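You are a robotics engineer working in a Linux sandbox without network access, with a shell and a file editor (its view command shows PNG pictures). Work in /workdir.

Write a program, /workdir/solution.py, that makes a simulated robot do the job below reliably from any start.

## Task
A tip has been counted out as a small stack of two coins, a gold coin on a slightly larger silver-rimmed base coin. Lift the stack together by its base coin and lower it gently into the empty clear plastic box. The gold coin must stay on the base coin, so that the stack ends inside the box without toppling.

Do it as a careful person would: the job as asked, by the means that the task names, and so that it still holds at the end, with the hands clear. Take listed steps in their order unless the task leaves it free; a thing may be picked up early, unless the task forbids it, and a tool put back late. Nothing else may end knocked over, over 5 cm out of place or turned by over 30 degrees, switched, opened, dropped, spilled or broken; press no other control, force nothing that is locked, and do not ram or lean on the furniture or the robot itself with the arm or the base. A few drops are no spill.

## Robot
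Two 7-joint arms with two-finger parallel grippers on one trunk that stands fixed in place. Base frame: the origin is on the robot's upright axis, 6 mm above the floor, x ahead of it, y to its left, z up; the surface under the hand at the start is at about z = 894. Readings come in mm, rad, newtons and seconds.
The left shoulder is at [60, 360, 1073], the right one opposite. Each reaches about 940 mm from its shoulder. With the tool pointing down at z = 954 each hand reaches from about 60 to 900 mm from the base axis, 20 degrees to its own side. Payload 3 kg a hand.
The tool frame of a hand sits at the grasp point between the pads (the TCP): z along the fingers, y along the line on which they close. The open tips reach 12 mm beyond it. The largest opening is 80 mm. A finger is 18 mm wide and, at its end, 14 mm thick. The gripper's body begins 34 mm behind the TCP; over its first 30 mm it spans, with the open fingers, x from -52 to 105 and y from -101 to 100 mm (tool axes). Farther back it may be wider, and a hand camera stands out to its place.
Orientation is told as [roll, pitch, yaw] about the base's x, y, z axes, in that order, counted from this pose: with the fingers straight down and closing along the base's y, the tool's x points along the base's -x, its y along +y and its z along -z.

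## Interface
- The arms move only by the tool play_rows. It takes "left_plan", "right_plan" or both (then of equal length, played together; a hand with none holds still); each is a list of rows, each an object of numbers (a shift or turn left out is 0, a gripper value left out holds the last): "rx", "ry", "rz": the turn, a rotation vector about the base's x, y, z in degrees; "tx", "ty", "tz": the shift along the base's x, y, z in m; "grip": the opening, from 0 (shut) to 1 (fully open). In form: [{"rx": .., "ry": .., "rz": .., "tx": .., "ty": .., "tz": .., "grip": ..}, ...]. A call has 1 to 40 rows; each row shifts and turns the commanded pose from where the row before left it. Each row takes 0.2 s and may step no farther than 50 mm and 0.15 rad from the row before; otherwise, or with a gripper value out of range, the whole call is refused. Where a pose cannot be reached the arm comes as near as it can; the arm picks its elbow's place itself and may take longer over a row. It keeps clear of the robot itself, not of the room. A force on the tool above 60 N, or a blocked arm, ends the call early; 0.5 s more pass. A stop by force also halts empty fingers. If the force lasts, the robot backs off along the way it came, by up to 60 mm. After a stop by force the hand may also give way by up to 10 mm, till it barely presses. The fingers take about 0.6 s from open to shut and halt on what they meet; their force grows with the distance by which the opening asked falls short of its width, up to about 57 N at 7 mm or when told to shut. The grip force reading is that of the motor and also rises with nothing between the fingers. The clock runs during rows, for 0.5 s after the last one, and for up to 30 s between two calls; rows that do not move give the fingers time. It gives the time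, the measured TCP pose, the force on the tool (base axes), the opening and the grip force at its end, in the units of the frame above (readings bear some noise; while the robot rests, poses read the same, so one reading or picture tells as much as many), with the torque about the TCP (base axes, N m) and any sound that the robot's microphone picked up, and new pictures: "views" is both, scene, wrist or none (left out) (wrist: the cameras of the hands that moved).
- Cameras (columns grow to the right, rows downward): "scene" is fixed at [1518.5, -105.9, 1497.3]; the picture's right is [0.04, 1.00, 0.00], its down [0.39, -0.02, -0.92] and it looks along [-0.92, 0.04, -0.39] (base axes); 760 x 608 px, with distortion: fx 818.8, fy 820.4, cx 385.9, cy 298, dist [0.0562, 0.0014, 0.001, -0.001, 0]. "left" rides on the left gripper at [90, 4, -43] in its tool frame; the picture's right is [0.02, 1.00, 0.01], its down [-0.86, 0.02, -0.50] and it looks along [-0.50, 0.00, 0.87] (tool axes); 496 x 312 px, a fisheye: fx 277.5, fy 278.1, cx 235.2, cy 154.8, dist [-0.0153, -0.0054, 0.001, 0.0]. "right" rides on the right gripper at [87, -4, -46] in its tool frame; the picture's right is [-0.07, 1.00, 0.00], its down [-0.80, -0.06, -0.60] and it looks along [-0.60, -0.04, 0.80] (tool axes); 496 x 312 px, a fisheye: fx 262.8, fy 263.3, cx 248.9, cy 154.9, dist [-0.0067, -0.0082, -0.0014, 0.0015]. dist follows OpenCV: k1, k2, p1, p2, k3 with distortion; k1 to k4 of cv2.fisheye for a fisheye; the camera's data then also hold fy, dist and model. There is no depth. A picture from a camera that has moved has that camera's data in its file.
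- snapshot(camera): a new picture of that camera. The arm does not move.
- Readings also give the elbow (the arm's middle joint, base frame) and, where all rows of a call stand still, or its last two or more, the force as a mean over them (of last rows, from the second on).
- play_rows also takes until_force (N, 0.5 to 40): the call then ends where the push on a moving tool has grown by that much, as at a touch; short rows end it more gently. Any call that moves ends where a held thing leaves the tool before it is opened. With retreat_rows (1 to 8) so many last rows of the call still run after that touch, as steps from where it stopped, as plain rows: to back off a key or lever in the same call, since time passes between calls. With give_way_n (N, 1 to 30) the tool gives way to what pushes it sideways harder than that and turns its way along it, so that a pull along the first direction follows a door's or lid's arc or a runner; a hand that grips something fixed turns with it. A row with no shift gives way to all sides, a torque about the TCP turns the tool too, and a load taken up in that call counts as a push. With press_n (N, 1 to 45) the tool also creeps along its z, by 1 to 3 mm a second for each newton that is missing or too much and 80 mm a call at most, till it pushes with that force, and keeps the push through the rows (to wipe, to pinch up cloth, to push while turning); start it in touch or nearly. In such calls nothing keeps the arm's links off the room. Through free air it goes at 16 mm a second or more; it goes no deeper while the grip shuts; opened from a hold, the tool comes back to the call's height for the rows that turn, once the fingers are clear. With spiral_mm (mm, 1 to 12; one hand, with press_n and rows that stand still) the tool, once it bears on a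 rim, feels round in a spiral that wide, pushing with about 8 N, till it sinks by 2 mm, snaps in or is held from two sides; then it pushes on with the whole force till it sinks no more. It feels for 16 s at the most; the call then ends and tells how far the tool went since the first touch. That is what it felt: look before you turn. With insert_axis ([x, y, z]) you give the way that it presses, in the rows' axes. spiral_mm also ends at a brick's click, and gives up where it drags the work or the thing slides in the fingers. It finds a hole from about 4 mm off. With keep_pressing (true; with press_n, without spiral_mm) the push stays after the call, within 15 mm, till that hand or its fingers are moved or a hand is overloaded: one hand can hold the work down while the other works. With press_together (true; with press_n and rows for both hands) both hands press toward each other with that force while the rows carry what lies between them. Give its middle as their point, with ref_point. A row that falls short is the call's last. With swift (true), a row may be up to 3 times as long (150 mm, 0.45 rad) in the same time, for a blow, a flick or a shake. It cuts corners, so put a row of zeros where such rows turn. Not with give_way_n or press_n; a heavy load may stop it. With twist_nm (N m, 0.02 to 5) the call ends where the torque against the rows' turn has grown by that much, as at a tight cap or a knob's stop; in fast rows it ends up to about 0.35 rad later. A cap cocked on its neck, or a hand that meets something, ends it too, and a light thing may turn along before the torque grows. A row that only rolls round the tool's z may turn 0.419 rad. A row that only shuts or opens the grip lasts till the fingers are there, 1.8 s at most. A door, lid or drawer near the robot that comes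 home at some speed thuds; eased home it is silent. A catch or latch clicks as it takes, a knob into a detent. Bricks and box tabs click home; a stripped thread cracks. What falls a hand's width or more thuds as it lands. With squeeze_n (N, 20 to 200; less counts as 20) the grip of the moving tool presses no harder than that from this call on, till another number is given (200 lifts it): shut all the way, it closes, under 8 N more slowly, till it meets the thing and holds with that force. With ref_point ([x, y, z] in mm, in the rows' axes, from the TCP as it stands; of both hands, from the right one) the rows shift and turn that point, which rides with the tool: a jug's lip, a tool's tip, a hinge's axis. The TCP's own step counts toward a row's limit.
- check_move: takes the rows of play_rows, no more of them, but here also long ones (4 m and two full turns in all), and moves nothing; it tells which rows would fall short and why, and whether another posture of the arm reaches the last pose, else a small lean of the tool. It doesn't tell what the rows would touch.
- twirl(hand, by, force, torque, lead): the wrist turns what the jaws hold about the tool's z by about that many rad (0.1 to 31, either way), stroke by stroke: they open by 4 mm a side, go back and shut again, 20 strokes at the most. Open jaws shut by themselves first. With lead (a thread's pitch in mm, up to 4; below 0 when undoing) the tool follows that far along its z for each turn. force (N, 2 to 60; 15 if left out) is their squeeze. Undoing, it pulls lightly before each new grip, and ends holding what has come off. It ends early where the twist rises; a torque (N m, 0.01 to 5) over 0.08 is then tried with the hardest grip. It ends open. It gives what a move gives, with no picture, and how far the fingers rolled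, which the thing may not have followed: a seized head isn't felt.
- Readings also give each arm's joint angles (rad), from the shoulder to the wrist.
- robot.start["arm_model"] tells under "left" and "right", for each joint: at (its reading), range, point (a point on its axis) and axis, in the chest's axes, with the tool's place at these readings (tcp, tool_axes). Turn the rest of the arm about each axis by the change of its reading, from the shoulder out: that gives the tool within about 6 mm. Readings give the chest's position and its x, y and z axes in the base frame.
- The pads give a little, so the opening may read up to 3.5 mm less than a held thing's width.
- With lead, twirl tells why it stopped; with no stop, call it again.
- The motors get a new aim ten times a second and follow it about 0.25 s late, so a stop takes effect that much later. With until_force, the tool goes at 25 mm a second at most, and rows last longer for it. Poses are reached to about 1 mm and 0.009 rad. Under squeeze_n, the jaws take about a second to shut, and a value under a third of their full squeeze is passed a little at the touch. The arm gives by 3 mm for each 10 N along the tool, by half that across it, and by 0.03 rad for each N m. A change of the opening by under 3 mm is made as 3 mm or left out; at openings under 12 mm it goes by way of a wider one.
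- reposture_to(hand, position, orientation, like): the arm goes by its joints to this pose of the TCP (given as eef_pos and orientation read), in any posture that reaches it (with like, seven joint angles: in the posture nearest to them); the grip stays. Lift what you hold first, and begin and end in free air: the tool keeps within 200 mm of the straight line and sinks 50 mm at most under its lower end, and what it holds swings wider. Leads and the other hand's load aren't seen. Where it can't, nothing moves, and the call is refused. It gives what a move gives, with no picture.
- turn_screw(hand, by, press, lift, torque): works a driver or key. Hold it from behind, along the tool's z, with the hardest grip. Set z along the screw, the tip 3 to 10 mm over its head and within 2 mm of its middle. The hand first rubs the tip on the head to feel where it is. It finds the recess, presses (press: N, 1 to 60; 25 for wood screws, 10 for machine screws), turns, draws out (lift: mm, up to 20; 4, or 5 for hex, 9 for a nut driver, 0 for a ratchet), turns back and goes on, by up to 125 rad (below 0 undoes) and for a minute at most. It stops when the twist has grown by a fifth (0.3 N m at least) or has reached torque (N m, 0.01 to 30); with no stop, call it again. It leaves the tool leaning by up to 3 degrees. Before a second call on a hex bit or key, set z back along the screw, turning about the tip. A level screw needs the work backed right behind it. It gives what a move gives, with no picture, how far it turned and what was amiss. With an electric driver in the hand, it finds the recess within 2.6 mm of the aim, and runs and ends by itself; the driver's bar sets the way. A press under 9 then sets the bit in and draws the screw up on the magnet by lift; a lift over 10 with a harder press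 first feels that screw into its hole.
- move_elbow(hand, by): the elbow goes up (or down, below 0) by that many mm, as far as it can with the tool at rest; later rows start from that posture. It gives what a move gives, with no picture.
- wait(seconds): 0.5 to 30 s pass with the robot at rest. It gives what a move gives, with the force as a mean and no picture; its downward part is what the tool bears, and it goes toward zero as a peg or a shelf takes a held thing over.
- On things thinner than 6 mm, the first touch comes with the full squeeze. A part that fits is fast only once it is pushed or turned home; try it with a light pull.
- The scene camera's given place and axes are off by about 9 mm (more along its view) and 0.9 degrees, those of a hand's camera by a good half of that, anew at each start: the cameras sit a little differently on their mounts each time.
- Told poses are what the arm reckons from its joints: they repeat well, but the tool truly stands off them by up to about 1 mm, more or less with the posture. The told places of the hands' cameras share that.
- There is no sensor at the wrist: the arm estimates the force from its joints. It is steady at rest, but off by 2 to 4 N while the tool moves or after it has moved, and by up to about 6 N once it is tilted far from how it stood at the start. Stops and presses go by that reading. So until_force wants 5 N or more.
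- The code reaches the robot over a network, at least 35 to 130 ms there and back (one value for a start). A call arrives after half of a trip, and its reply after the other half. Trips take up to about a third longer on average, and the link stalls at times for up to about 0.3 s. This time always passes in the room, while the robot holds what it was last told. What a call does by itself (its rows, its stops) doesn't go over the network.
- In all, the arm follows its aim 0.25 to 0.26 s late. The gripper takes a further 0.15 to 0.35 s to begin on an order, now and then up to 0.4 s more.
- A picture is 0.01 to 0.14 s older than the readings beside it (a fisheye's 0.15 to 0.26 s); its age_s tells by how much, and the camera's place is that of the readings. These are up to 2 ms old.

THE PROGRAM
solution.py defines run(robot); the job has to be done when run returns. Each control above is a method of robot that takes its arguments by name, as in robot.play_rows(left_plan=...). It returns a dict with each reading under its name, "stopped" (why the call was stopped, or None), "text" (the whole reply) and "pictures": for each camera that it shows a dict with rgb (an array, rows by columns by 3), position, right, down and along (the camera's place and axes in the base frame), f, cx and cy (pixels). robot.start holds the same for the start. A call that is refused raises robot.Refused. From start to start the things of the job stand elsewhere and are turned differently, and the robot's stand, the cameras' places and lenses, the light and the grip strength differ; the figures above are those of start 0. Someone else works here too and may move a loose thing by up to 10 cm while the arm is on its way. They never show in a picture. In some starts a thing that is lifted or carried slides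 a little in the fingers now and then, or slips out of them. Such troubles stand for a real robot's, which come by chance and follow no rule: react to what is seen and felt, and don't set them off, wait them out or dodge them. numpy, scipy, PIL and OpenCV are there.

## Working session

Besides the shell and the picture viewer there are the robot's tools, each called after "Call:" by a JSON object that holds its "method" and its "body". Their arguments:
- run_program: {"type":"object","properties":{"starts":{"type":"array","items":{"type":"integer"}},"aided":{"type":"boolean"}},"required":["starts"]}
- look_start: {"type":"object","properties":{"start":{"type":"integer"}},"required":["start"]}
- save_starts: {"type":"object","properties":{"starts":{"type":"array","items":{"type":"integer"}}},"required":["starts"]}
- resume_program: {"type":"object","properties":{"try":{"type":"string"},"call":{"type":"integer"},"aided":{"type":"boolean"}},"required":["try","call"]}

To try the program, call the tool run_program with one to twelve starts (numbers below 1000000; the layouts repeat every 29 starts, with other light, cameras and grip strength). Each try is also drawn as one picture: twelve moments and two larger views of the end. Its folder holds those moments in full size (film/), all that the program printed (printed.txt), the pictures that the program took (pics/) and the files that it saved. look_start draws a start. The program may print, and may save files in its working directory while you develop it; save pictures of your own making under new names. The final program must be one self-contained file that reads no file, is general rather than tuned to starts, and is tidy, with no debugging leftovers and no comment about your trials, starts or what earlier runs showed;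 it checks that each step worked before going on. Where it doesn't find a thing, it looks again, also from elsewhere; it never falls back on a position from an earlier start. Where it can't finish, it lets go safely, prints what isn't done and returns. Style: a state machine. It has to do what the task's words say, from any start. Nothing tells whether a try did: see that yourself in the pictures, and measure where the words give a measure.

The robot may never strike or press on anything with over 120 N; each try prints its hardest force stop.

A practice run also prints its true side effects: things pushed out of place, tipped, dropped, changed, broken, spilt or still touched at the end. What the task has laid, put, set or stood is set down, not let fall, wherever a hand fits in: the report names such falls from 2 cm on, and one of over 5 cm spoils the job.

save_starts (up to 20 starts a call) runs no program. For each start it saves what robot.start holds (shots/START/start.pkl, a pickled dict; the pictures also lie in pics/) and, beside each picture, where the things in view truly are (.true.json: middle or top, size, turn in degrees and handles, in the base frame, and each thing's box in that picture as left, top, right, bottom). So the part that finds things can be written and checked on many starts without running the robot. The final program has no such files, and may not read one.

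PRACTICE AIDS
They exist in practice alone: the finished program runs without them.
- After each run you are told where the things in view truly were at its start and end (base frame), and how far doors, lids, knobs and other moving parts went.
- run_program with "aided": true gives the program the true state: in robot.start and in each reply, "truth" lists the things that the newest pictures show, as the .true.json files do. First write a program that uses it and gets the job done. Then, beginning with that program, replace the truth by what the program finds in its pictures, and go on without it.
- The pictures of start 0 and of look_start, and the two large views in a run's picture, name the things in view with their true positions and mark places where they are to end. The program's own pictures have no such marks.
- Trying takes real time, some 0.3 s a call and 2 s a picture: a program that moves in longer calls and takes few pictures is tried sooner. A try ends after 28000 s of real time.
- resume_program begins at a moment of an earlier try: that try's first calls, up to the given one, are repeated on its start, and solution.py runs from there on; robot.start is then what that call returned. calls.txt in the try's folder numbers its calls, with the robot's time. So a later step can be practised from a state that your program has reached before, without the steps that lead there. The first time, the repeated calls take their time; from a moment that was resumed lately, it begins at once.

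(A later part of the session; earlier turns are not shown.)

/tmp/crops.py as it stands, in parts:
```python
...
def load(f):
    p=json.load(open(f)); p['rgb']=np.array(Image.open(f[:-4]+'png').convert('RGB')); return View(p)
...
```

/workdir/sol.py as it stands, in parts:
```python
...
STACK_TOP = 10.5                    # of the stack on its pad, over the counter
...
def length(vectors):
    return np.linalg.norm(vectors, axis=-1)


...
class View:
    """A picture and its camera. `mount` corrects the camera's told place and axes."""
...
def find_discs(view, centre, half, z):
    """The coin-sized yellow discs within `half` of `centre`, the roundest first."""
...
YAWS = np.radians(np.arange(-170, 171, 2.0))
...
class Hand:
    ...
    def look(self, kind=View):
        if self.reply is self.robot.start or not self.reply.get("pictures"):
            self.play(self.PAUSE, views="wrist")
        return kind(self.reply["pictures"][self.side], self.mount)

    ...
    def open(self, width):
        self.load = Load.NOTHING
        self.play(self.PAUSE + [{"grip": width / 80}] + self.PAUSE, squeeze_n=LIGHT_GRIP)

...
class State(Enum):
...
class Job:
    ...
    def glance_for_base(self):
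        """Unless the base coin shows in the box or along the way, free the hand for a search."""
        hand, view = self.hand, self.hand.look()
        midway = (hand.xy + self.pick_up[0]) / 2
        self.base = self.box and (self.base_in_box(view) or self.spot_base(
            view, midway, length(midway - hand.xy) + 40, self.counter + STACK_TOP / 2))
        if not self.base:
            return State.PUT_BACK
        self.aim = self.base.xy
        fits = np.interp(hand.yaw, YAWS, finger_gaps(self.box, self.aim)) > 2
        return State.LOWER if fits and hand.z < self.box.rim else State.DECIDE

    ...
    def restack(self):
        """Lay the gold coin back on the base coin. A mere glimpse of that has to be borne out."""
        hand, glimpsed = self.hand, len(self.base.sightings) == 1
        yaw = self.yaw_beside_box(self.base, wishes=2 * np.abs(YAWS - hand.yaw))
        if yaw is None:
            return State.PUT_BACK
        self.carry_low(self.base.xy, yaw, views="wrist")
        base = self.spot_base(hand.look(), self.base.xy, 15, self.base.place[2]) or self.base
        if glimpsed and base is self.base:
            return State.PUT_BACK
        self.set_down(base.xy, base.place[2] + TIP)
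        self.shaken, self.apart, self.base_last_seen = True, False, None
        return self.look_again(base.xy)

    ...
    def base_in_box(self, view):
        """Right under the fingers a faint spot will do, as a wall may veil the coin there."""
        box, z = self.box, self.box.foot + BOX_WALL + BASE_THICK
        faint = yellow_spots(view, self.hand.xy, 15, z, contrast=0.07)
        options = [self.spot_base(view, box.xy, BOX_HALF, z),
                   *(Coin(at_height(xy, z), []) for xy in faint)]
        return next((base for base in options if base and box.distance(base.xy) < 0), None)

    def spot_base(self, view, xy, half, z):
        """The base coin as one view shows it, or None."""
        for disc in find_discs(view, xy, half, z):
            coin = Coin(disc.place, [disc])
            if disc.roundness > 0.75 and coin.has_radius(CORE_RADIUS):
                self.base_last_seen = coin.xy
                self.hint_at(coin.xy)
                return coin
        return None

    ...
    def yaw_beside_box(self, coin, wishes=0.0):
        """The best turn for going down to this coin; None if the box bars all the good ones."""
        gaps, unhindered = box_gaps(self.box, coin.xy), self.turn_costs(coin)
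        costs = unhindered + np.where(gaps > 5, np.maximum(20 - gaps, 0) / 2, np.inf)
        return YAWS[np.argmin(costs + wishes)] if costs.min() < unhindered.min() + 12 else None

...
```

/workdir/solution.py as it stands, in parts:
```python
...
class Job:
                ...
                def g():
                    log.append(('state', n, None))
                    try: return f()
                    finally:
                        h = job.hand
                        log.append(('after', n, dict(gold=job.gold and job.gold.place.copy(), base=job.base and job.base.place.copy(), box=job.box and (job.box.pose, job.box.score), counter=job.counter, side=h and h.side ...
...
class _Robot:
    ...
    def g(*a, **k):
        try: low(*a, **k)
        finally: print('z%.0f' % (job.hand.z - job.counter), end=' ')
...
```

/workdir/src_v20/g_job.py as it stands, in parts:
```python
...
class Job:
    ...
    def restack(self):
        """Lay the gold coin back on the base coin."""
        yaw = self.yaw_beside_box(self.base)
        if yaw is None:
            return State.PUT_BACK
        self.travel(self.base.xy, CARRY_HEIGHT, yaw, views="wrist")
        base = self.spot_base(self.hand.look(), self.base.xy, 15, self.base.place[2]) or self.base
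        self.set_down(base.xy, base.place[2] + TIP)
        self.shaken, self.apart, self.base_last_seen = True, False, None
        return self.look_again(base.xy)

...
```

Call:
{"method": "run_program", "body": {"starts": [254,261,273,275,253,274,17,25]}}

```text
start 254: the program ran to its end; ended at 186 s after 74 calls; force stops 0; side effects: none; picture: runs/087_start254/film.png
truly, at the start (base frame, mm): two euro coin middle [655.0, 53.0, 898.0], turned -95.0 degrees; note box middle [640.0, -232.0, 935.0], turned 150.0 degrees; plus key middle [760.0, -288.0, 910.0], slid to -0.0 (shut 0.0, open 2.0); equals key middle [763.0, -260.0, 910.0], slid to -0.0 (shut 0.0, open 2.0); minus key middle [786.0, -290.0, 910.0], slid to -0.0 (shut 0.0, open 2.0); comma key middle [765.0, -233.0, 910.0], slid to -0.0 (shut 0.0, open 2.0); ten euro banknote middle [787.0, -358.0, 895.0], its own corners [[722.0, -388.0, 895.0], [848.0, -395.0, 895.0], [852.0, -328.0, 895.0], [725.0, -321.0, 895.0]], 100% lying open; three key middle [789.0, -263.0, 910.0], slid to -0.0 (shut 0.0, open 2.0); zero key middle [767.0, -205.0, 910.0], slid to -0.0 (shut 0.0, open 2.0); times key middle [812.0, -293.0, 910.0], slid to -0.0 (shut 0.0, open 2.0); two key middle [791.0, -235.0, 910.0], slid to -0.0 (shut 0.0, open 2.0); six key middle [814.0, -265.0, 910.0], slid to -0.0 (shut 0.0, open 2.0); one key middle [793.0, -207.0, 910.0], slid to -0.0 (shut 0.0, open 2.0); clear key middle [838.0, -295.0, 910.0], slid to -0.0 (shut 0.0, open 2.0); five key middle [817.0, -237.0, 910.0], slid to -0.0 (shut 0.0, open 2.0); nine key middle [840.0, -267.0, 910.0], slid to -0.0 (shut 0.0, open 2.0)
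truly, at the end (base frame, mm): two euro coin middle [639.0, -232.0, 895.0], turned -103.0 degrees; note box middle [639.0, -232.0, 935.0], turned 150.0 degrees; fifty cent coin middle [639.0, -233.0, 897.0], turned -110.0 degrees; comma key middle [765.0, -233.0, 910.0], slid to -0.0 (shut 0.0, open 2.0); equals key middle [763.0, -260.0, 910.0], slid to -0.0 (shut 0.0, open 2.0); zero key middle [767.0, -205.0, 910.0], slid to -0.0 (shut 0.0, open 2.0); plus key middle [760.0, -288.0, 910.0], slid to -0.0 (shut 0.0, open 2.0); two key middle [791.0, -235.0, 910.0], slid to -0.0 (shut 0.0, open 2.0); three key middle [789.0, -263.0, 910.0], slid to -0.0 (shut 0.0, open 2.0); one key middle [793.0, -207.0, 910.0], slid to -0.0 (shut 0.0, open 2.0); minus key middle [786.0, -290.0, 910.0], slid to -0.0 (shut 0.0, open 2.0); player card middle [786.0, -94.0, 939.0], turned -91.0 degrees; five key middle [817.0, -237.0, 910.0], slid to -0.0 (shut 0.0, open 2.0); six key middle [814.0, -265.0, 910.0], slid to -0.0 (shut 0.0, open 2.0); four key middle [819.0, -209.0, 910.0], slid to -0.0 (shut 0.0, open 2.0); times key middle [812.0, -293.0, 910.0], slid to -0.0 (shut 0.0, open 2.0)
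truly, parts that move: plus key slides from 0 (shut) to 2 (open) mm: -0 at the start, -0 to -0 on the way, -0 at the end; equals key slides from 0 (shut) to 2 (open) mm: -0 at the start, -0 to -0 on the way, -0 at the end; minus key slides from 0 (shut) to 2 (open) mm: -0 at the start, -0 to -0 on the way, -0 at the end; comma key slides from 0 (shut) to 2 (open) mm: -0 at the start, -0 to -0 on the way, -0 at the end; three key slides from 0 (shut) to 2 (open) mm: -0 at the start, -0 to -0 on the way, -0 at the end; zero key slides from 0 (shut) to 2 (open) mm: -0 at the start, -0 to -0 on the way, -0 at the end; times key slides from 0 (shut) to 2 (open) mm: -0 at the start, -0 to -0 on the way, -0 at the end; two key slides from 0 (shut) to 2 (open) mm: -0 at the start, -0 to -0 on the way, -0 at the end
Done: the coins lie stacked in the box.
SgbAGC[after_slip]gebAGgbAGCHLRgbF

start 261: the program ran to its end; ended at 187 s after 72 calls; force stops 0; side effects: none; picture: runs/087_start261/film.png
truly, at the start (base frame, mm): two euro coin middle [656.0, 89.0, 901.0], turned -93.0 degrees; note box middle [583.0, -182.0, 938.0], turned -24.0 degrees; fifty cent coin middle [656.0, 89.0, 903.0], turned -93.0 degrees; receipt pad middle [656.0, 89.0, 897.0], turned -93.0 degrees; pay out key middle [820.0, 106.0, 927.0], slid to -0.0 (shut 0.0, open 2.0); ok key middle [817.0, 54.0, 927.0], slid to -0.0 (shut 0.0, open 2.0); plus five key middle [857.0, 104.0, 927.0], slid to -0.0 (shut 0.0, open 2.0); ten euro banknote middle [799.0, -318.0, 899.0], its own corners [[735.0, -350.0, 898.0], [862.0, -353.0, 898.0], [864.0, -287.0, 898.0], [737.0, -283.0, 898.0]], 100% lying open; plus key middle [782.0, -231.0, 913.0], slid to -0.0 (shut 0.0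, open 2.0); plus ten key middle [855.0, 52.0, 927.0], slid to -0.0 (shut 0.0, open 2.0); equals key middle [784.0, -203.0, 913.0], slid to -0.0 (shut 0.0, open 2.0); minus key middle [808.0, -232.0, 913.0], slid to -0.0 (shut 0.0, open 2.0)
truly, at the end (base frame, mm): two euro coin middle [583.0, -182.0, 898.0], turned -88.0 degrees; note box middle [584.0, -182.0, 938.0], turned -24.0 degrees; fifty cent coin middle [586.0, -182.0, 900.0], turned -87.0 degrees; equals key middle [784.0, -203.0, 913.0], slid to -0.0 (shut 0.0, open 2.0); comma key middle [786.0, -175.0, 913.0], slid to -0.0 (shut 0.0, open 2.0); plus key middle [782.0, -231.0, 913.0], slid to -0.0 (shut 0.0, open 2.0); zero key middle [788.0, -147.0, 913.0], slid to -0.0 (shut 0.0, open 2.0); player card middle [793.0, -61.0, 942.0], turned -93.0 degrees; three key middle [810.0, -204.0, 913.0], slid to -0.0 (shut 0.0, open 2.0); two key middle [812.0, -177.0, 913.0], slid to -0.0 (shut 0.0, open 2.0); minus key middle [808.0, -232.0, 913.0], slid to -0.0 (shut 0.0, open 2.0); one key middle [814.0, -149.0, 913.0], slid to -0.0 (shut 0.0, open 2.0); player card middle [829.0, -62.0, 942.0], turned -93.0 degrees; six key middle [836.0, -206.0, 913.0], slid to -0.0 (shut 0.0, open 2.0); five key middle [838.0, -178.0, 913.0], slid to -0.0 (shut 0.0, open 2.0); times key middle [834.0, -234.0, 913.0], slid to -0.0 (shut 0.0, open 2.0)
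truly, parts that move: pay out key slides from 0 (shut) to 2 (open) mm: -0 at the start, -0 to -0 on the way, -0 at the end; ok key slides from 0 (shut) to 2 (open) mm: -0 at the start, -0 to -0 on the way, -0 at the end; plus five key slides from 0 (shut) to 2 (open) mm: -0 at the start, -0 to -0 on the way, -0 at the end; plus key slides from 0 (shut) to 2 (open) mm: -0 at the start, -0 to -0 on the way, -0 at the end; plus ten key slides from 0 (shut) to 2 (open) mm: -0 at the start, -0 to -0 on the way, -0 at the end; equals key slides from 0 (shut) to 2 (open) mm: -0 at the start, -0 to -0 on the way, -0 at the end; minus key slides from 0 (shut) to 2 (open) mm: -0 at the start, -0 to -0 on the way, -0 at the end; zero key slides from 0 (shut) to 2 (open) mm: -0 at the start, -0 to -0 on the way, -0 at the end
z66 Done: the coins lie stacked in the box.
SgbAGC[after_slip][glance_for_base][restack]gbAGgbAGCHLRgbF

start 273: the program ran to its end; ended at 309 s after 125 calls; force stops 0; side effects: none; picture: runs/087_start273/film.png
truly, at the start (base frame, mm): two euro coin middle [665.0, -17.0, 914.0], turned -96.0 degrees; note box middle [571.0, -257.0, 951.0], turned -4.0 degrees; plus key middle [761.0, -361.0, 926.0], slid to -0.0 (shut 0.0, open 2.0); equals key middle [764.0, -334.0, 926.0], slid to -0.0 (shut 0.0, open 2.0); comma key middle [767.0, -306.0, 926.0], slid to -0.0 (shut 0.0, open 2.0); minus key middle [787.0, -364.0, 926.0], slid to -0.0 (shut 0.0, open 2.0); zero key middle [770.0, -278.0, 926.0], slid to -0.0 (shut 0.0, open 2.0); three key middle [790.0, -336.0, 926.0], slid to -0.0 (shut 0.0, open 2.0); two key middle [793.0, -309.0, 926.0], slid to -0.0 (shut 0.0, open 2.0); ten euro banknote middle [786.0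, -431.0, 911.0], its own corners [[720.0, -460.0, 911.0], [847.0, -470.0, 911.0], [852.0, -403.0, 911.0], [726.0, -393.0, 911.0]], 100% lying open; times key middle [813.0, -367.0, 926.0], slid to -0.0 (shut 0.0, open 2.0); one key middle [796.0, -281.0, 926.0], slid to -0.0 (shut 0.0, open 2.0); six key middle [816.0, -339.0, 926.0], slid to -0.0 (shut 0.0, open 2.0); five key middle [819.0, -311.0, 926.0], slid to -0.0 (shut 0.0, open 2.0); clear key middle [839.0, -370.0, 926.0], slid to -0.0 (shut 0.0, open 2.0); four key middle [822.0, -283.0, 926.0], slid to -0.0 (shut 0.0, open 2.0)
truly, at the end (base frame, mm): two euro coin middle [571.0, -257.0, 911.0], turned -67.0 degrees; note box middle [571.0, -257.0, 951.0], turned -4.0 degrees; fifty cent coin middle [571.0, -258.0, 913.0], turned -110.0 degrees; zero key middle [770.0, -278.0, 926.0], slid to -0.0 (shut 0.0, open 2.0); comma key middle [767.0, -306.0, 926.0], slid to -0.0 (shut 0.0, open 2.0); equals key middle [764.0, -334.0, 926.0], slid to -0.0 (shut 0.0, open 2.0); player card middle [794.0, -174.0, 954.0], turned -96.0 degrees; plus key middle [761.0, -361.0, 926.0], slid to -0.0 (shut 0.0, open 2.0); one key middle [796.0, -281.0, 926.0], slid to -0.0 (shut 0.0, open 2.0); two key middle [793.0, -309.0, 926.0], slid to -0.0 (shut 0.0, open 2.0); three key middle [790.0, -336.0, 926.0], slid to -0.0 (shut 0.0, open 2.0); minus key middle [787.0, -364.0, 926.0], slid to -0.0 (shut 0.0, open 2.0); player card middle [830.0, -178.0, 954.0], turned -96.0 degrees; four key middle [822.0, -283.0, 926.0], slid to -0.0 (shut 0.0, open 2.0); five key middle [819.0, -311.0, 926.0], slid to -0.0 (shut 0.0, open 2.0); six key middle [816.0, -339.0, 926.0], slid to -0.0 (shut 0.0, open 2.0)
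truly, parts that move: plus key slides from 0 (shut) to 2 (open) mm: -0 at the start, -0 to -0 on the way, -0 at the end; equals key slides from 0 (shut) to 2 (open) mm: -0 at the start, -0 to -0 on the way, -0 at the end; comma key slides from 0 (shut) to 2 (open) mm: -0 at the start, -0 to -0 on the way, -0 at the end; minus key slides from 0 (shut) to 2 (open) mm: -0 at the start, -0 to -0 on the way, -0 at the end; zero key slides from 0 (shut) to 2 (open) mm: -0 at the start, -0 to -0 on the way, -0 at the end; three key slides from 0 (shut) to 2 (open) mm: -0 at the start, -0 to -0 on the way, -0 at the end; two key slides from 0 (shut) to 2 (open) mm: -0 at the start, -0 to -0 on the way, -0 at the end; times key slides from 0 (shut) to 2 (open) mm: -0 at the start, -0 to -0 on the way, -0 at the end
z112 z112 z66 z66 Done: the coins lie stacked in the box.
SgbAGC[put_back]gbAGC[after_slip][glance_for_base][restack][put_back]gebAG[restack]gbAGgbAGCHLRgbF

start 275: the program ran to its end; ended at 226 s after 94 calls; force stops 0; side effects: none; picture: runs/087_start275/film.png
truly, at the start (base frame, mm): two euro coin middle [692.0, 72.0, 913.0], turned -93.0 degrees; note box middle [653.0, -225.0, 950.0], turned 142.0 degrees; fifty cent coin middle [692.0, 72.0, 916.0], turned -93.0 degrees; receipt pad middle [692.0, 72.0, 909.0], turned -93.0 degrees
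truly, at the end (base frame, mm): two euro coin middle [654.0, -227.0, 910.0], turned -90.0 degrees; note box middle [653.0, -225.0, 950.0], turned 142.0 degrees; fifty cent coin middle [653.0, -226.0, 913.0], turned -101.0 degrees; equals key middle [810.0, -238.0, 926.0], slid to -0.0 (shut 0.0, open 2.0); comma key middle [811.0, -210.0, 926.0], slid to -0.0 (shut 0.0, open 2.0); plus key middle [808.0, -266.0, 926.0], slid to -0.0 (shut 0.0, open 2.0); zero key middle [813.0, -182.0, 926.0], slid to -0.0 (shut 0.0, open 2.0); player card middle [789.0, -80.0, 954.0], turned -93.0 degrees; three key middle [836.0, -240.0, 926.0], slid to -0.0 (shut 0.0, open 2.0); two key middle [837.0, -212.0, 926.0], slid to -0.0 (shut 0.0, open 2.0); minus key middle [834.0, -268.0, 926.0], slid to -0.0 (shut 0.0, open 2.0); one key middle [838.0, -184.0, 926.0], slid to -0.0 (shut 0.0, open 2.0); player card middle [825.0, -82.0, 954.0], turned -93.0 degrees; six key middle [862.0, -241.0, 926.0], slid to -0.0 (shut 0.0, open 2.0); five key middle [863.0, -213.0, 926.0], slid to -0.0 (shut 0.0, open 2.0); times key middle [860.0, -269.0, 926.0], slid to -0.0 (shut 0.0, open 2.0)
truly, parts that move: ok key slides from 0 (shut) to 2 (open) mm: -0 at the start, -0 to -0 on the way, -0 at the end; pay out key slides from 0 (shut) to 2 (open) mm: -0 at the start, -0 to -0 on the way, -0 at the end; plus ten key slides from 0 (shut) to 2 (open) mm: -0 at the start, -0 to -0 on the way, -0 at the end; plus five key slides from 0 (shut) to 2 (open) mm: -0 at the start, -0 to -0 on the way, -0 at the end; zero key slides from 0 (shut) to 2 (open) mm: -0 at the start, -0 to -0 on the way, -0 at the end; equals key slides from 0 (shut) to 2 (open) mm: -0 at the start, -0 to -0 on the way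, -0 at the end; comma key slides from 0 (shut) to 2 (open) mm: -0 at the start, -0 to -0 on the way, -0 at the end; plus key slides from 0 (shut) to 2 (open) mm: -0 at the start, -0 to -0 on the way, -0 at the end
z66 z66 Done: the coins lie stacked in the box.
SgbAGC[after_slip][glance_for_base][put_back][after_slip]gebAG[restack]gbAGgbAGCHLRgbF

start 253: the program ran to its end; ended at 314 s after 130 calls; force stops 0; side effects: none; picture: runs/087_start253/film.png
truly, at the start (base frame, mm): two euro coin middle [693.0, 90.0, 906.0], turned -90.0 degrees; note box middle [658.0, -91.0, 943.0], turned 123.0 degrees; fifty cent coin middle [693.0, 90.0, 909.0], turned -90.0 degrees; receipt pad middle [693.0, 90.0, 902.0], turned -90.0 degrees; pay out key middle [855.0, 117.0, 933.0], slid to -0.0 (shut 0.0, open 2.0); plus key middle [827.0, -241.0, 919.0], slid to -0.0 (shut 0.0, open 2.0); ok key middle [855.0, 65.0, 933.0], slid to -0.0 (shut 0.0, open 2.0); equals key middle [827.0, -213.0, 919.0], slid to -0.0 (shut 0.0, open 2.0); plus five key middle [893.0, 117.0, 933.0], slid to -0.0 (shut 0.0, open 2.0); comma key middle [827.0, -185.0, 919.0], slid to -0.0 (shut 0.0, open 2.0); mug middle [617.0, 614.0, 944.0], turned 129.0 degrees; minus key middle [853.0, -241.0, 919.0], slid to -0.0 (shut 0.0, open 2.0); desk pad middle [761.0, 525.0, 901.0], turned -90.0 degrees
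truly, at the end (base frame, mm): two euro coin middle [698.0, -100.0, 903.0], turned -122.0 degrees; note box middle [656.0, -91.0, 943.0], turned 123.0 degrees; fifty cent coin middle [699.0, -101.0, 906.0], turned -117.0 degrees; player card middle [823.0, -35.0, 947.0], turned -97.0 degrees; player card middle [859.0, -39.0, 947.0], turned -97.0 degrees; receipt pad middle [695.0, 91.0, 902.0], turned -89.0 degrees; zero key middle [827.0, -157.0, 919.0], slid to -0.0 (shut 0.0, open 2.0); comma key middle [827.0, -185.0, 919.0], slid to -0.0 (shut 0.0, open 2.0); one key middle [853.0, -157.0, 919.0], slid to -0.0 (shut 0.0, open 2.0); equals key middle [827.0, -213.0, 919.0], slid to -0.0 (shut 0.0, open 2.0); player card middle [895.0, -44.0, 947.0], turned -97.0 degrees; two key middle [853.0, -185.0, 919.0], slid to -0.0 (shut 0.0, open 2.0); ok key middle [855.0, 65.0, 933.0], slid to -0.0 (shut 0.0, open 2.0); plus key middle [827.0, -241.0, 919.0], slid to -0.0 (shut 0.0, open 2.0); four key middle [879.0, -157.0, 919.0], slid to -0.0 (shut 0.0, open 2.0); three key middle [853.0, -213.0, 919.0], slid to -0.0 (shut 0.0, open 2.0)
truly, parts that move: pay out key slides from 0 (shut) to 2 (open) mm: -0 at the start, -0 to -0 on the way, -0 at the end; plus key slides from 0 (shut) to 2 (open) mm: -0 at the start, -0 to -0 on the way, -0 at the end; ok key slides from 0 (shut) to 2 (open) mm: -0 at the start, -0 to -0 on the way, -0 at the end; equals key slides from 0 (shut) to 2 (open) mm: -0 at the start, -0 to -0 on the way, -0 at the end; plus five key slides from 0 (shut) to 2 (open) mm: -0 at the start, -0 to -0 on the way, -0 at the end; comma key slides from 0 (shut) to 2 (open) mm: -0 at the start, -0 to -0 on the way, -0 at the end; minus key slides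 from 0 (shut) to 2 (open) mm: -0 at the start, -0 to -0 on the way, -0 at the end; plus ten key slides from 0 (shut) to 2 (open) mm: -0 at the start, -0 to -0 on the way, -0 at the end
z112 z66 z112 Done: the coins lie stacked in the box.
SgbAGC[put_back][after_slip][glance_for_base][restack]gbAGgbAGC[put_back]gbAGCHLRgb[tip_box]gbF

start 274: the program ran to its end; ended at 403 s after 169 calls; force stops 0; side effects: none; picture: runs/087_start274/film.png
truly, at the start (base frame, mm): two euro coin middle [697.0, 161.0, 912.0], turned -83.0 degrees; note box middle [722.0, -22.0, 949.0], turned -136.0 degrees; fifty cent coin middle [697.0, 161.0, 914.0], turned -83.0 degrees; receipt pad middle [697.0, 161.0, 908.0], turned -83.0 degrees; pay out key middle [855.0, 205.0, 938.0], slid to -0.0 (shut 0.0, open 2.0); plus key middle [867.0, -154.0, 924.0], slid to -0.0 (shut 0.0, open 2.0)
truly, at the end (base frame, mm): two euro coin middle [722.0, -23.0, 909.0], turned 15.0 degrees; note box middle [722.0, -23.0, 949.0], turned -136.0 degrees; fifty cent coin middle [723.0, -22.0, 911.0], turned -172.0 degrees; player card middle [836.0, 41.0, 952.0], turned -91.0 degrees; player card middle [872.0, 40.0, 952.0], turned -91.0 degrees; receipt pad middle [694.0, 158.0, 908.0], turned -84.0 degrees; zero key middle [858.0, -70.0, 924.0], slid to -0.0 (shut 0.0, open 2.0); player card middle [908.0, 39.0, 952.0], turned -91.0 degrees; comma key middle [861.0, -98.0, 924.0], slid to -0.0 (shut 0.0, open 2.0); one key middle [884.0, -67.0, 924.0], slid to -0.0 (shut 0.0, open 2.0); equals key middle [864.0, -126.0, 924.0], slid to -0.0 (shut 0.0, open 2.0); two key middle [887.0, -95.0, 924.0], slid to -0.0 (shut 0.0, open 2.0); ok key middle [861.0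, 154.0, 938.0], slid to -0.0 (shut 0.0, open 2.0); card rack middle [906.0, 39.0, 918.0], turned -91.0 degrees; four key middle [909.0, -64.0, 924.0], slid to -0.0 (shut 0.0, open 2.0); plus key middle [867.0, -154.0, 924.0], slid to -0.0 (shut 0.0, open 2.0)
truly, parts that move: pay out key slides from 0 (shut) to 2 (open) mm: -0 at the start, -0 to -0 on the way, -0 at the end; plus key slides from 0 (shut) to 2 (open) mm: -0 at the start, -0 to -0 on the way, -0 at the end; ok key slides from 0 (shut) to 2 (open) mm: -0 at the start, -0 to -0 on the way, -0 at the end; plus ten key slides from 0 (shut) to 2 (open) mm: -0 at the start, -0 to -0 on the way, -0 at the end; plus five key slides from 0 (shut) to 2 (open) mm: -0 at the start, -0 to -0 on the way, -0 at the end; zero key slides from 0 (shut) to 2 (open) mm: -0 at the start, -0 to -0 on the way, -0 at the end; one key slides from 0 (shut) to 2 (open) mm: -0 at the start, -0 to -0 on the way, -0 at the end; comma key slides from 0 (shut) to 2 (open) mm: -0 at the start, -0 to -0 on the way, -0 at the end
z113 z111 z65 z113 Done: the coins lie stacked in the box.
SgbAGC[put_back]gbAGC[after_slip][glance_for_base][restack][after_slip]gbAGgbAG[restack]gbAGgbAGC[after_slip][glance_for_base][restack]gbAGgbAGCHLRgbF

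start 17: the program ran to its end; ended at 264 s after 102 calls; force stops 0; side effects: none; picture: runs/087_start17/film.png
truly, at the start (base frame, mm): two euro coin middle [658.0, 150.0, 904.0], turned -85.0 degrees; note box middle [565.0, -155.0, 940.0], turned -83.0 degrees; fifty cent coin middle [658.0, 150.0, 906.0], turned -85.0 degrees; receipt pad middle [658.0, 150.0, 899.0], turned -85.0 degrees; plus key middle [796.0, -170.0, 916.0], slid to -0.0 (shut 0.0, open 2.0)
truly, at the end (base frame, mm): two euro coin middle [563.0, -156.0, 901.0], turned -86.0 degrees; note box middle [565.0, -155.0, 940.0], turned -83.0 degrees; fifty cent coin middle [565.0, -157.0, 903.0], turned -124.0 degrees; equals key middle [795.0, -142.0, 916.0], slid to -0.0 (shut 0.0, open 2.0); comma key middle [793.0, -114.0, 916.0], slid to -0.0 (shut 0.0, open 2.0); plus key middle [796.0, -170.0, 916.0], slid to -0.0 (shut 0.0, open 2.0); zero key middle [791.0, -86.0, 916.0], slid to -0.0 (shut 0.0, open 2.0); player card middle [767.0, 18.0, 944.0], turned -90.0 degrees; three key middle [820.0, -140.0, 916.0], slid to -0.0 (shut 0.0, open 2.0); two key middle [819.0, -112.0, 916.0], slid to -0.0 (shut 0.0, open 2.0); minus key middle [822.0, -168.0, 916.0], slid to -0.0 (shut 0.0, open 2.0); one key middle [817.0, -84.0, 916.0], slid to -0.0 (shut 0.0, open 2.0); player card middle [803.0, 18.0, 944.0], turned -90.0 degrees; six key middle [846.0, -138.0, 916.0], slid to -0.0 (shut 0.0, open 2.0); five key middle [845.0, -110.0, 916.0], slid to -0.0 (shut 0.0, open 2.0); times key middle [848.0, -166.0, 916.0], slid to -0.0 (shut 0.0, open 2.0)
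truly, parts that move: plus key slides from 0 (shut) to 2 (open) mm: -0 at the start, -0 to -0 on the way, -0 at the end; ok key slides from 0 (shut) to 2 (open) mm: -0 at the start, -0 to -0 on the way, -0 at the end; pay out key slides from 0 (shut) to 2 (open) mm: -0 at the start, -0 to -0 on the way, -0 at the end; plus ten key slides from 0 (shut) to 2 (open) mm: -0 at the start, -0 to -0 on the way, -0 at the end; plus five key slides from 0 (shut) to 2 (open) mm: -0 at the start, -0 to -0 on the way, -0 at the end; zero key slides from 0 (shut) to 2 (open) mm: -0 at the start, -0 to -0 on the way, -0 at the end; equals key slides from 0 (shut) to 2 (open) mm: -0 at the start, -0 to -0 on the way, -0 at the end; comma key slides from 0 (shut) to 2 (open) mm: -0 at the start, -0 to -0 on the way, -0 at the end
z112 z66 z66 Done: the coins lie stacked in the box.
SgbAGC[after_slip][glance_for_base][restack][put_back]gebAG[restack]gbAGgbAGCHLRgbF

start 25: the program ran to its end; ended at 228 s after 91 calls; force stops 0; side effects: none; picture: runs/087_start25/film.png
truly, at the start (base frame, mm): two euro coin middle [668.0, 30.0, 905.0], turned -97.0 degrees; note box middle [672.0, -259.0, 942.0], turned 6.0 degrees; plus key middle [762.0, -315.0, 918.0], slid to -0.0 (shut 0.0, open 2.0); equals key middle [765.0, -287.0, 918.0], slid to -0.0 (shut 0.0, open 2.0); ten euro banknote middle [786.0, -385.0, 903.0], its own corners [[720.0, -413.0, 903.0], [846.0, -424.0, 903.0], [852.0, -357.0, 903.0], [726.0, -346.0, 903.0]], 100% lying open; minus key middle [788.0, -318.0, 918.0], slid to -0.0 (shut 0.0, open 2.0); fifty cent coin middle [668.0, 30.0, 908.0], turned -97.0 degrees; comma key middle [769.0, -259.0, 918.0], slid to -0.0 (shut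 0.0, open 2.0); receipt pad middle [668.0, 30.0, 901.0], turned -97.0 degrees; three key middle [791.0, -290.0, 918.0], slid to -0.0 (shut 0.0, open 2.0); times key middle [814.0, -321.0, 918.0], slid to -0.0 (shut 0.0, open 2.0); zero key middle [772.0, -231.0, 918.0], slid to -0.0 (shut 0.0, open 2.0); two key middle [794.0, -262.0, 918.0], slid to -0.0 (shut 0.0, open 2.0); six key middle [817.0, -293.0, 918.0], slid to -0.0 (shut 0.0, open 2.0); one key middle [798.0, -234.0, 918.0], slid to -0.0 (shut 0.0, open 2.0); clear key middle [840.0, -324.0, 918.0], slid to -0.0 (shut 0.0, open 2.0)
truly, at the end (base frame, mm): two euro coin middle [672.0, -259.0, 902.0], turned -91.0 degrees; note box middle [672.0, -259.0, 942.0], turned 6.0 degrees; fifty cent coin middle [670.0, -260.0, 905.0], turned -97.0 degrees; comma key middle [769.0, -259.0, 918.0], slid to -0.0 (shut 0.0, open 2.0); equals key middle [765.0, -287.0, 918.0], slid to -0.0 (shut 0.0, open 2.0); zero key middle [772.0, -231.0, 918.0], slid to -0.0 (shut 0.0, open 2.0); plus key middle [762.0, -315.0, 918.0], slid to -0.0 (shut 0.0, open 2.0); two key middle [794.0, -262.0, 918.0], slid to -0.0 (shut 0.0, open 2.0); three key middle [791.0, -290.0, 918.0], slid to -0.0 (shut 0.0, open 2.0); one key middle [798.0, -234.0, 918.0], slid to -0.0 (shut 0.0, open 2.0); minus key middle [788.0, -318.0, 918.0], slid to -0.0 (shut 0.0, open 2.0); five key middle [820.0, -265.0, 918.0], slid to -0.0 (shut 0.0, open 2.0); six key middle [817.0, -293.0, 918.0], slid to -0.0 (shut 0.0, open 2.0); four key middle [823.0, -237.0, 918.0], slid to -0.0 (shut 0.0, open 2.0); times key middle [814.0, -321.0, 918.0], slid to -0.0 (shut 0.0, open 2.0); calculator middle [829.0, -280.0, 907.0], turned -97.0 degrees
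truly, parts that move: plus key slides from 0 (shut) to 2 (open) mm: -0 at the start, -0 to -0 on the way, -0 at the end; equals key slides from 0 (shut) to 2 (open) mm: -0 at the start, -0 to -0 on the way, -0 at the end; minus key slides from 0 (shut) to 2 (open) mm: -0 at the start, -0 to -0 on the way, -0 at the end; comma key slides from 0 (shut) to 2 (open) mm: -0 at the start, -0 to -0 on the way, -0 at the end; three key slides from 0 (shut) to 2 (open) mm: -0 at the start, -0 to -0 on the way, -0 at the end; times key slides from 0 (shut) to 2 (open) mm: -0 at the start, -0 to -0 on the way, -0 at the end; zero key slides from 0 (shut) to 2 (open) mm: -0 at the start, -0 to -0 on the way, -0 at the end; two key slides from 0 (shut) to 2 (open) mm: -0 at the start, -0 to -0 on the way, -0 at the end
z112 z112 Done: the coins lie stacked in the box.
SgbAGC[put_back]gbAGC[put_back]gbAGCHLRgbF
```

```bash
cd /workdir && cp sol.py solution.py && python3 - <<'E'
import pickle,numpy as np
from PIL import Image
from sol import *
np.set_printoptions(precision=1,suppress=True)
ims=[]
for s in (273,17,275):
    L=pickle.load(open(f'runs/087_start{s}/log.pkl','rb')); cur=None; st=None; c=0
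    for k,a,r in L:
        if k=='state': cur=a
        if k=='after':
            st=r
            if a in('glance_for_base','find_base'): print(s,a,r['base'])
        if k=='call' and cur in('glance_for_base','restack') and r.get('pictures') and c<2:
            c+=1; p=r['pictures'][st['side']]; ims.append(p['rgb']); v=View(p,st['mount'])
            print('  ',cur,r[st['side']+'_eef_pos'],[(d.xy,round(d.radius,1),round(d.roundness,2),d.glare) for d in find_discs(v,np.array(r[st['side']+'_eef_pos'][:2]),200,st['counter']+5)][:3])
Image.fromarray(np.vstack([np.hstack(ims[i:i+2]) for i in range(0,6,2)])).save('/tmp/g.png')
E
```

```text
   glance_for_base [600.5, -182.4, 1021.3] [(array([ 612.4, -140.5]), np.float64(7.9), np.float64(1.0), np.False_)]
273 glance_for_base [ 612.2 -140.5  914.1]
   restack [612.9, -140.3, 1021.3] []
273 find_base [ 614.3 -141.3  910.3]
   glance_for_base [589.3, -75.5, 1011.8] [(array([605.4, -23.2]), np.float64(7.6), np.float64(0.94), np.False_)]
17 glance_for_base [605.3 -23.2 904.4]
   restack [606.1, -22.5, 1011.0] []
17 find_base [607.6 -23.1 900.8]
   glance_for_base [692.2, 72.1, 1020.4] [(array([676. ,  21.1]), np.float64(8.1), np.float64(1.0), np.False_)]
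275 glance_for_base None
275 find_base [674.9  22.9 917. ]
   restack [674.5, 22.8, 974.9] [(array([677.4,  20.2]), np.float64(8.0), np.float64(0.92), np.False_)]
```

View /tmp/g.png

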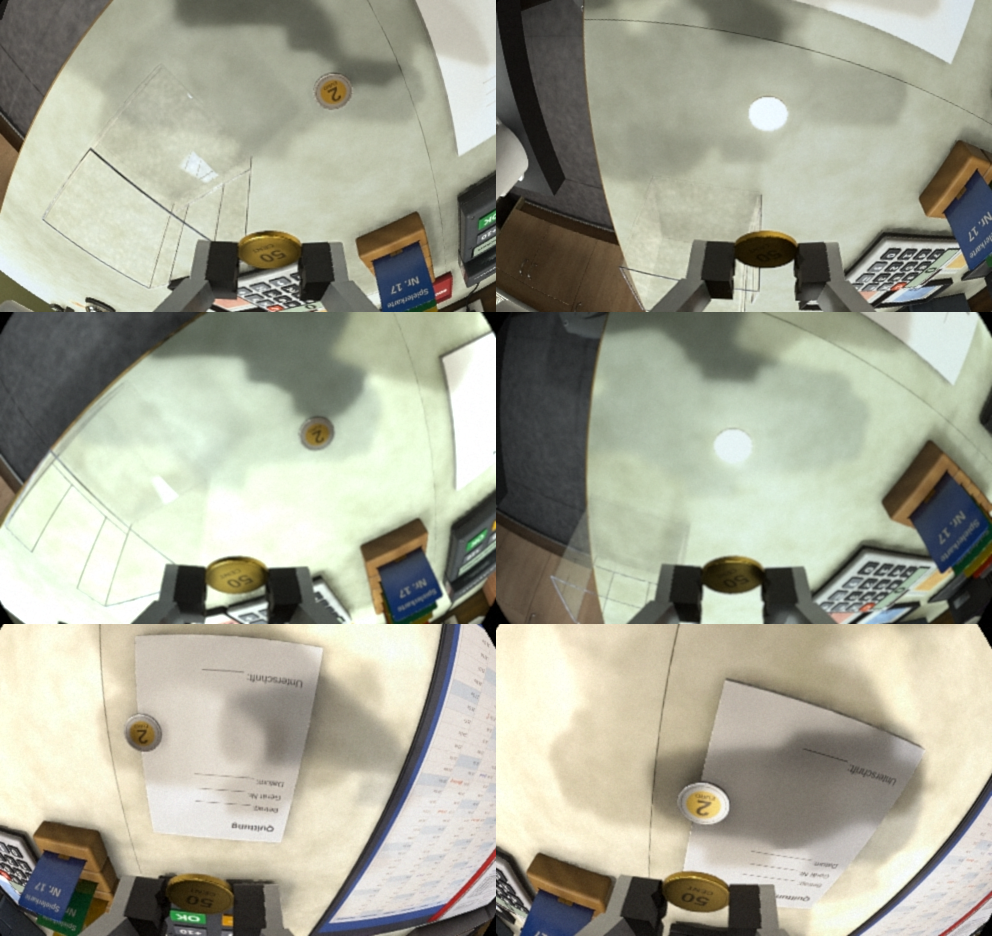

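```bash
cd /workdir && python3 - <<'E'
def sub(path, pairs):
    s=open(path).read()
    for a,b in pairs:
        assert s.count(a)==1,(a,s.count(a))
        s=s.replace(a,b)
    open(path,'w').write(s)
sub('src/g_job.py',[
('''        """Lay the gold coin back on the base coin. A mere glimpse of that has to be borne out."""
        hand, glimpsed = self.hand, len(self.base.sightings) == 1
        yaw = self.yaw_beside_box(self.base, wishes=2 * np.abs(YAWS - hand.yaw))
''','''        """Lay the gold coin back on the base coin."""
        yaw = self.yaw_beside_box(self.base, wishes=2 * np.abs(YAWS - self.hand.yaw))
'''),
('''        base = self.spot_base(hand.look(), self.base.xy, 15, self.base.place[2]) or self.base
        if glimpsed and base is self.base:
            return State.PUT_BACK
''','''        base = self.spot_base(self.hand.look(), self.base.xy, 15, self.base.place[2]) or self.base
'''),
('''        midway = (hand.xy + self.pick_up[0]) / 2
        self.base = self.box and (self.base_in_box(view) or self.spot_base(
            view, midway, length(midway - hand.xy) + 40, self.counter + STACK_TOP / 2))
''','''        self.base = self.box and (self.base_in_box(view) or self.base_along_way(view))
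'''),
('''    def spot_base(self, view, xy, half, z):
''','''    def base_along_way(self, view):
        midway = (self.hand.xy + self.pick_up[0]) / 2
        half = length(midway - self.hand.xy) + 60
        return self.spot_base(view, midway, half, self.counter + STACK_TOP / 2)

    def spot_base(self, view, xy, half, z):
'''),
])
E
sh build.sh; cp sol.py solution.py; awk 'length>100' sol.py; python3 -c "import solution"; rm -rf src_v21; cp -r src src_v21; diff src_v20/g_job.py src/g_job.py | grep -c '^[<>]'; cmp sol.py solution.py && echo same
```

```text
41
same
```

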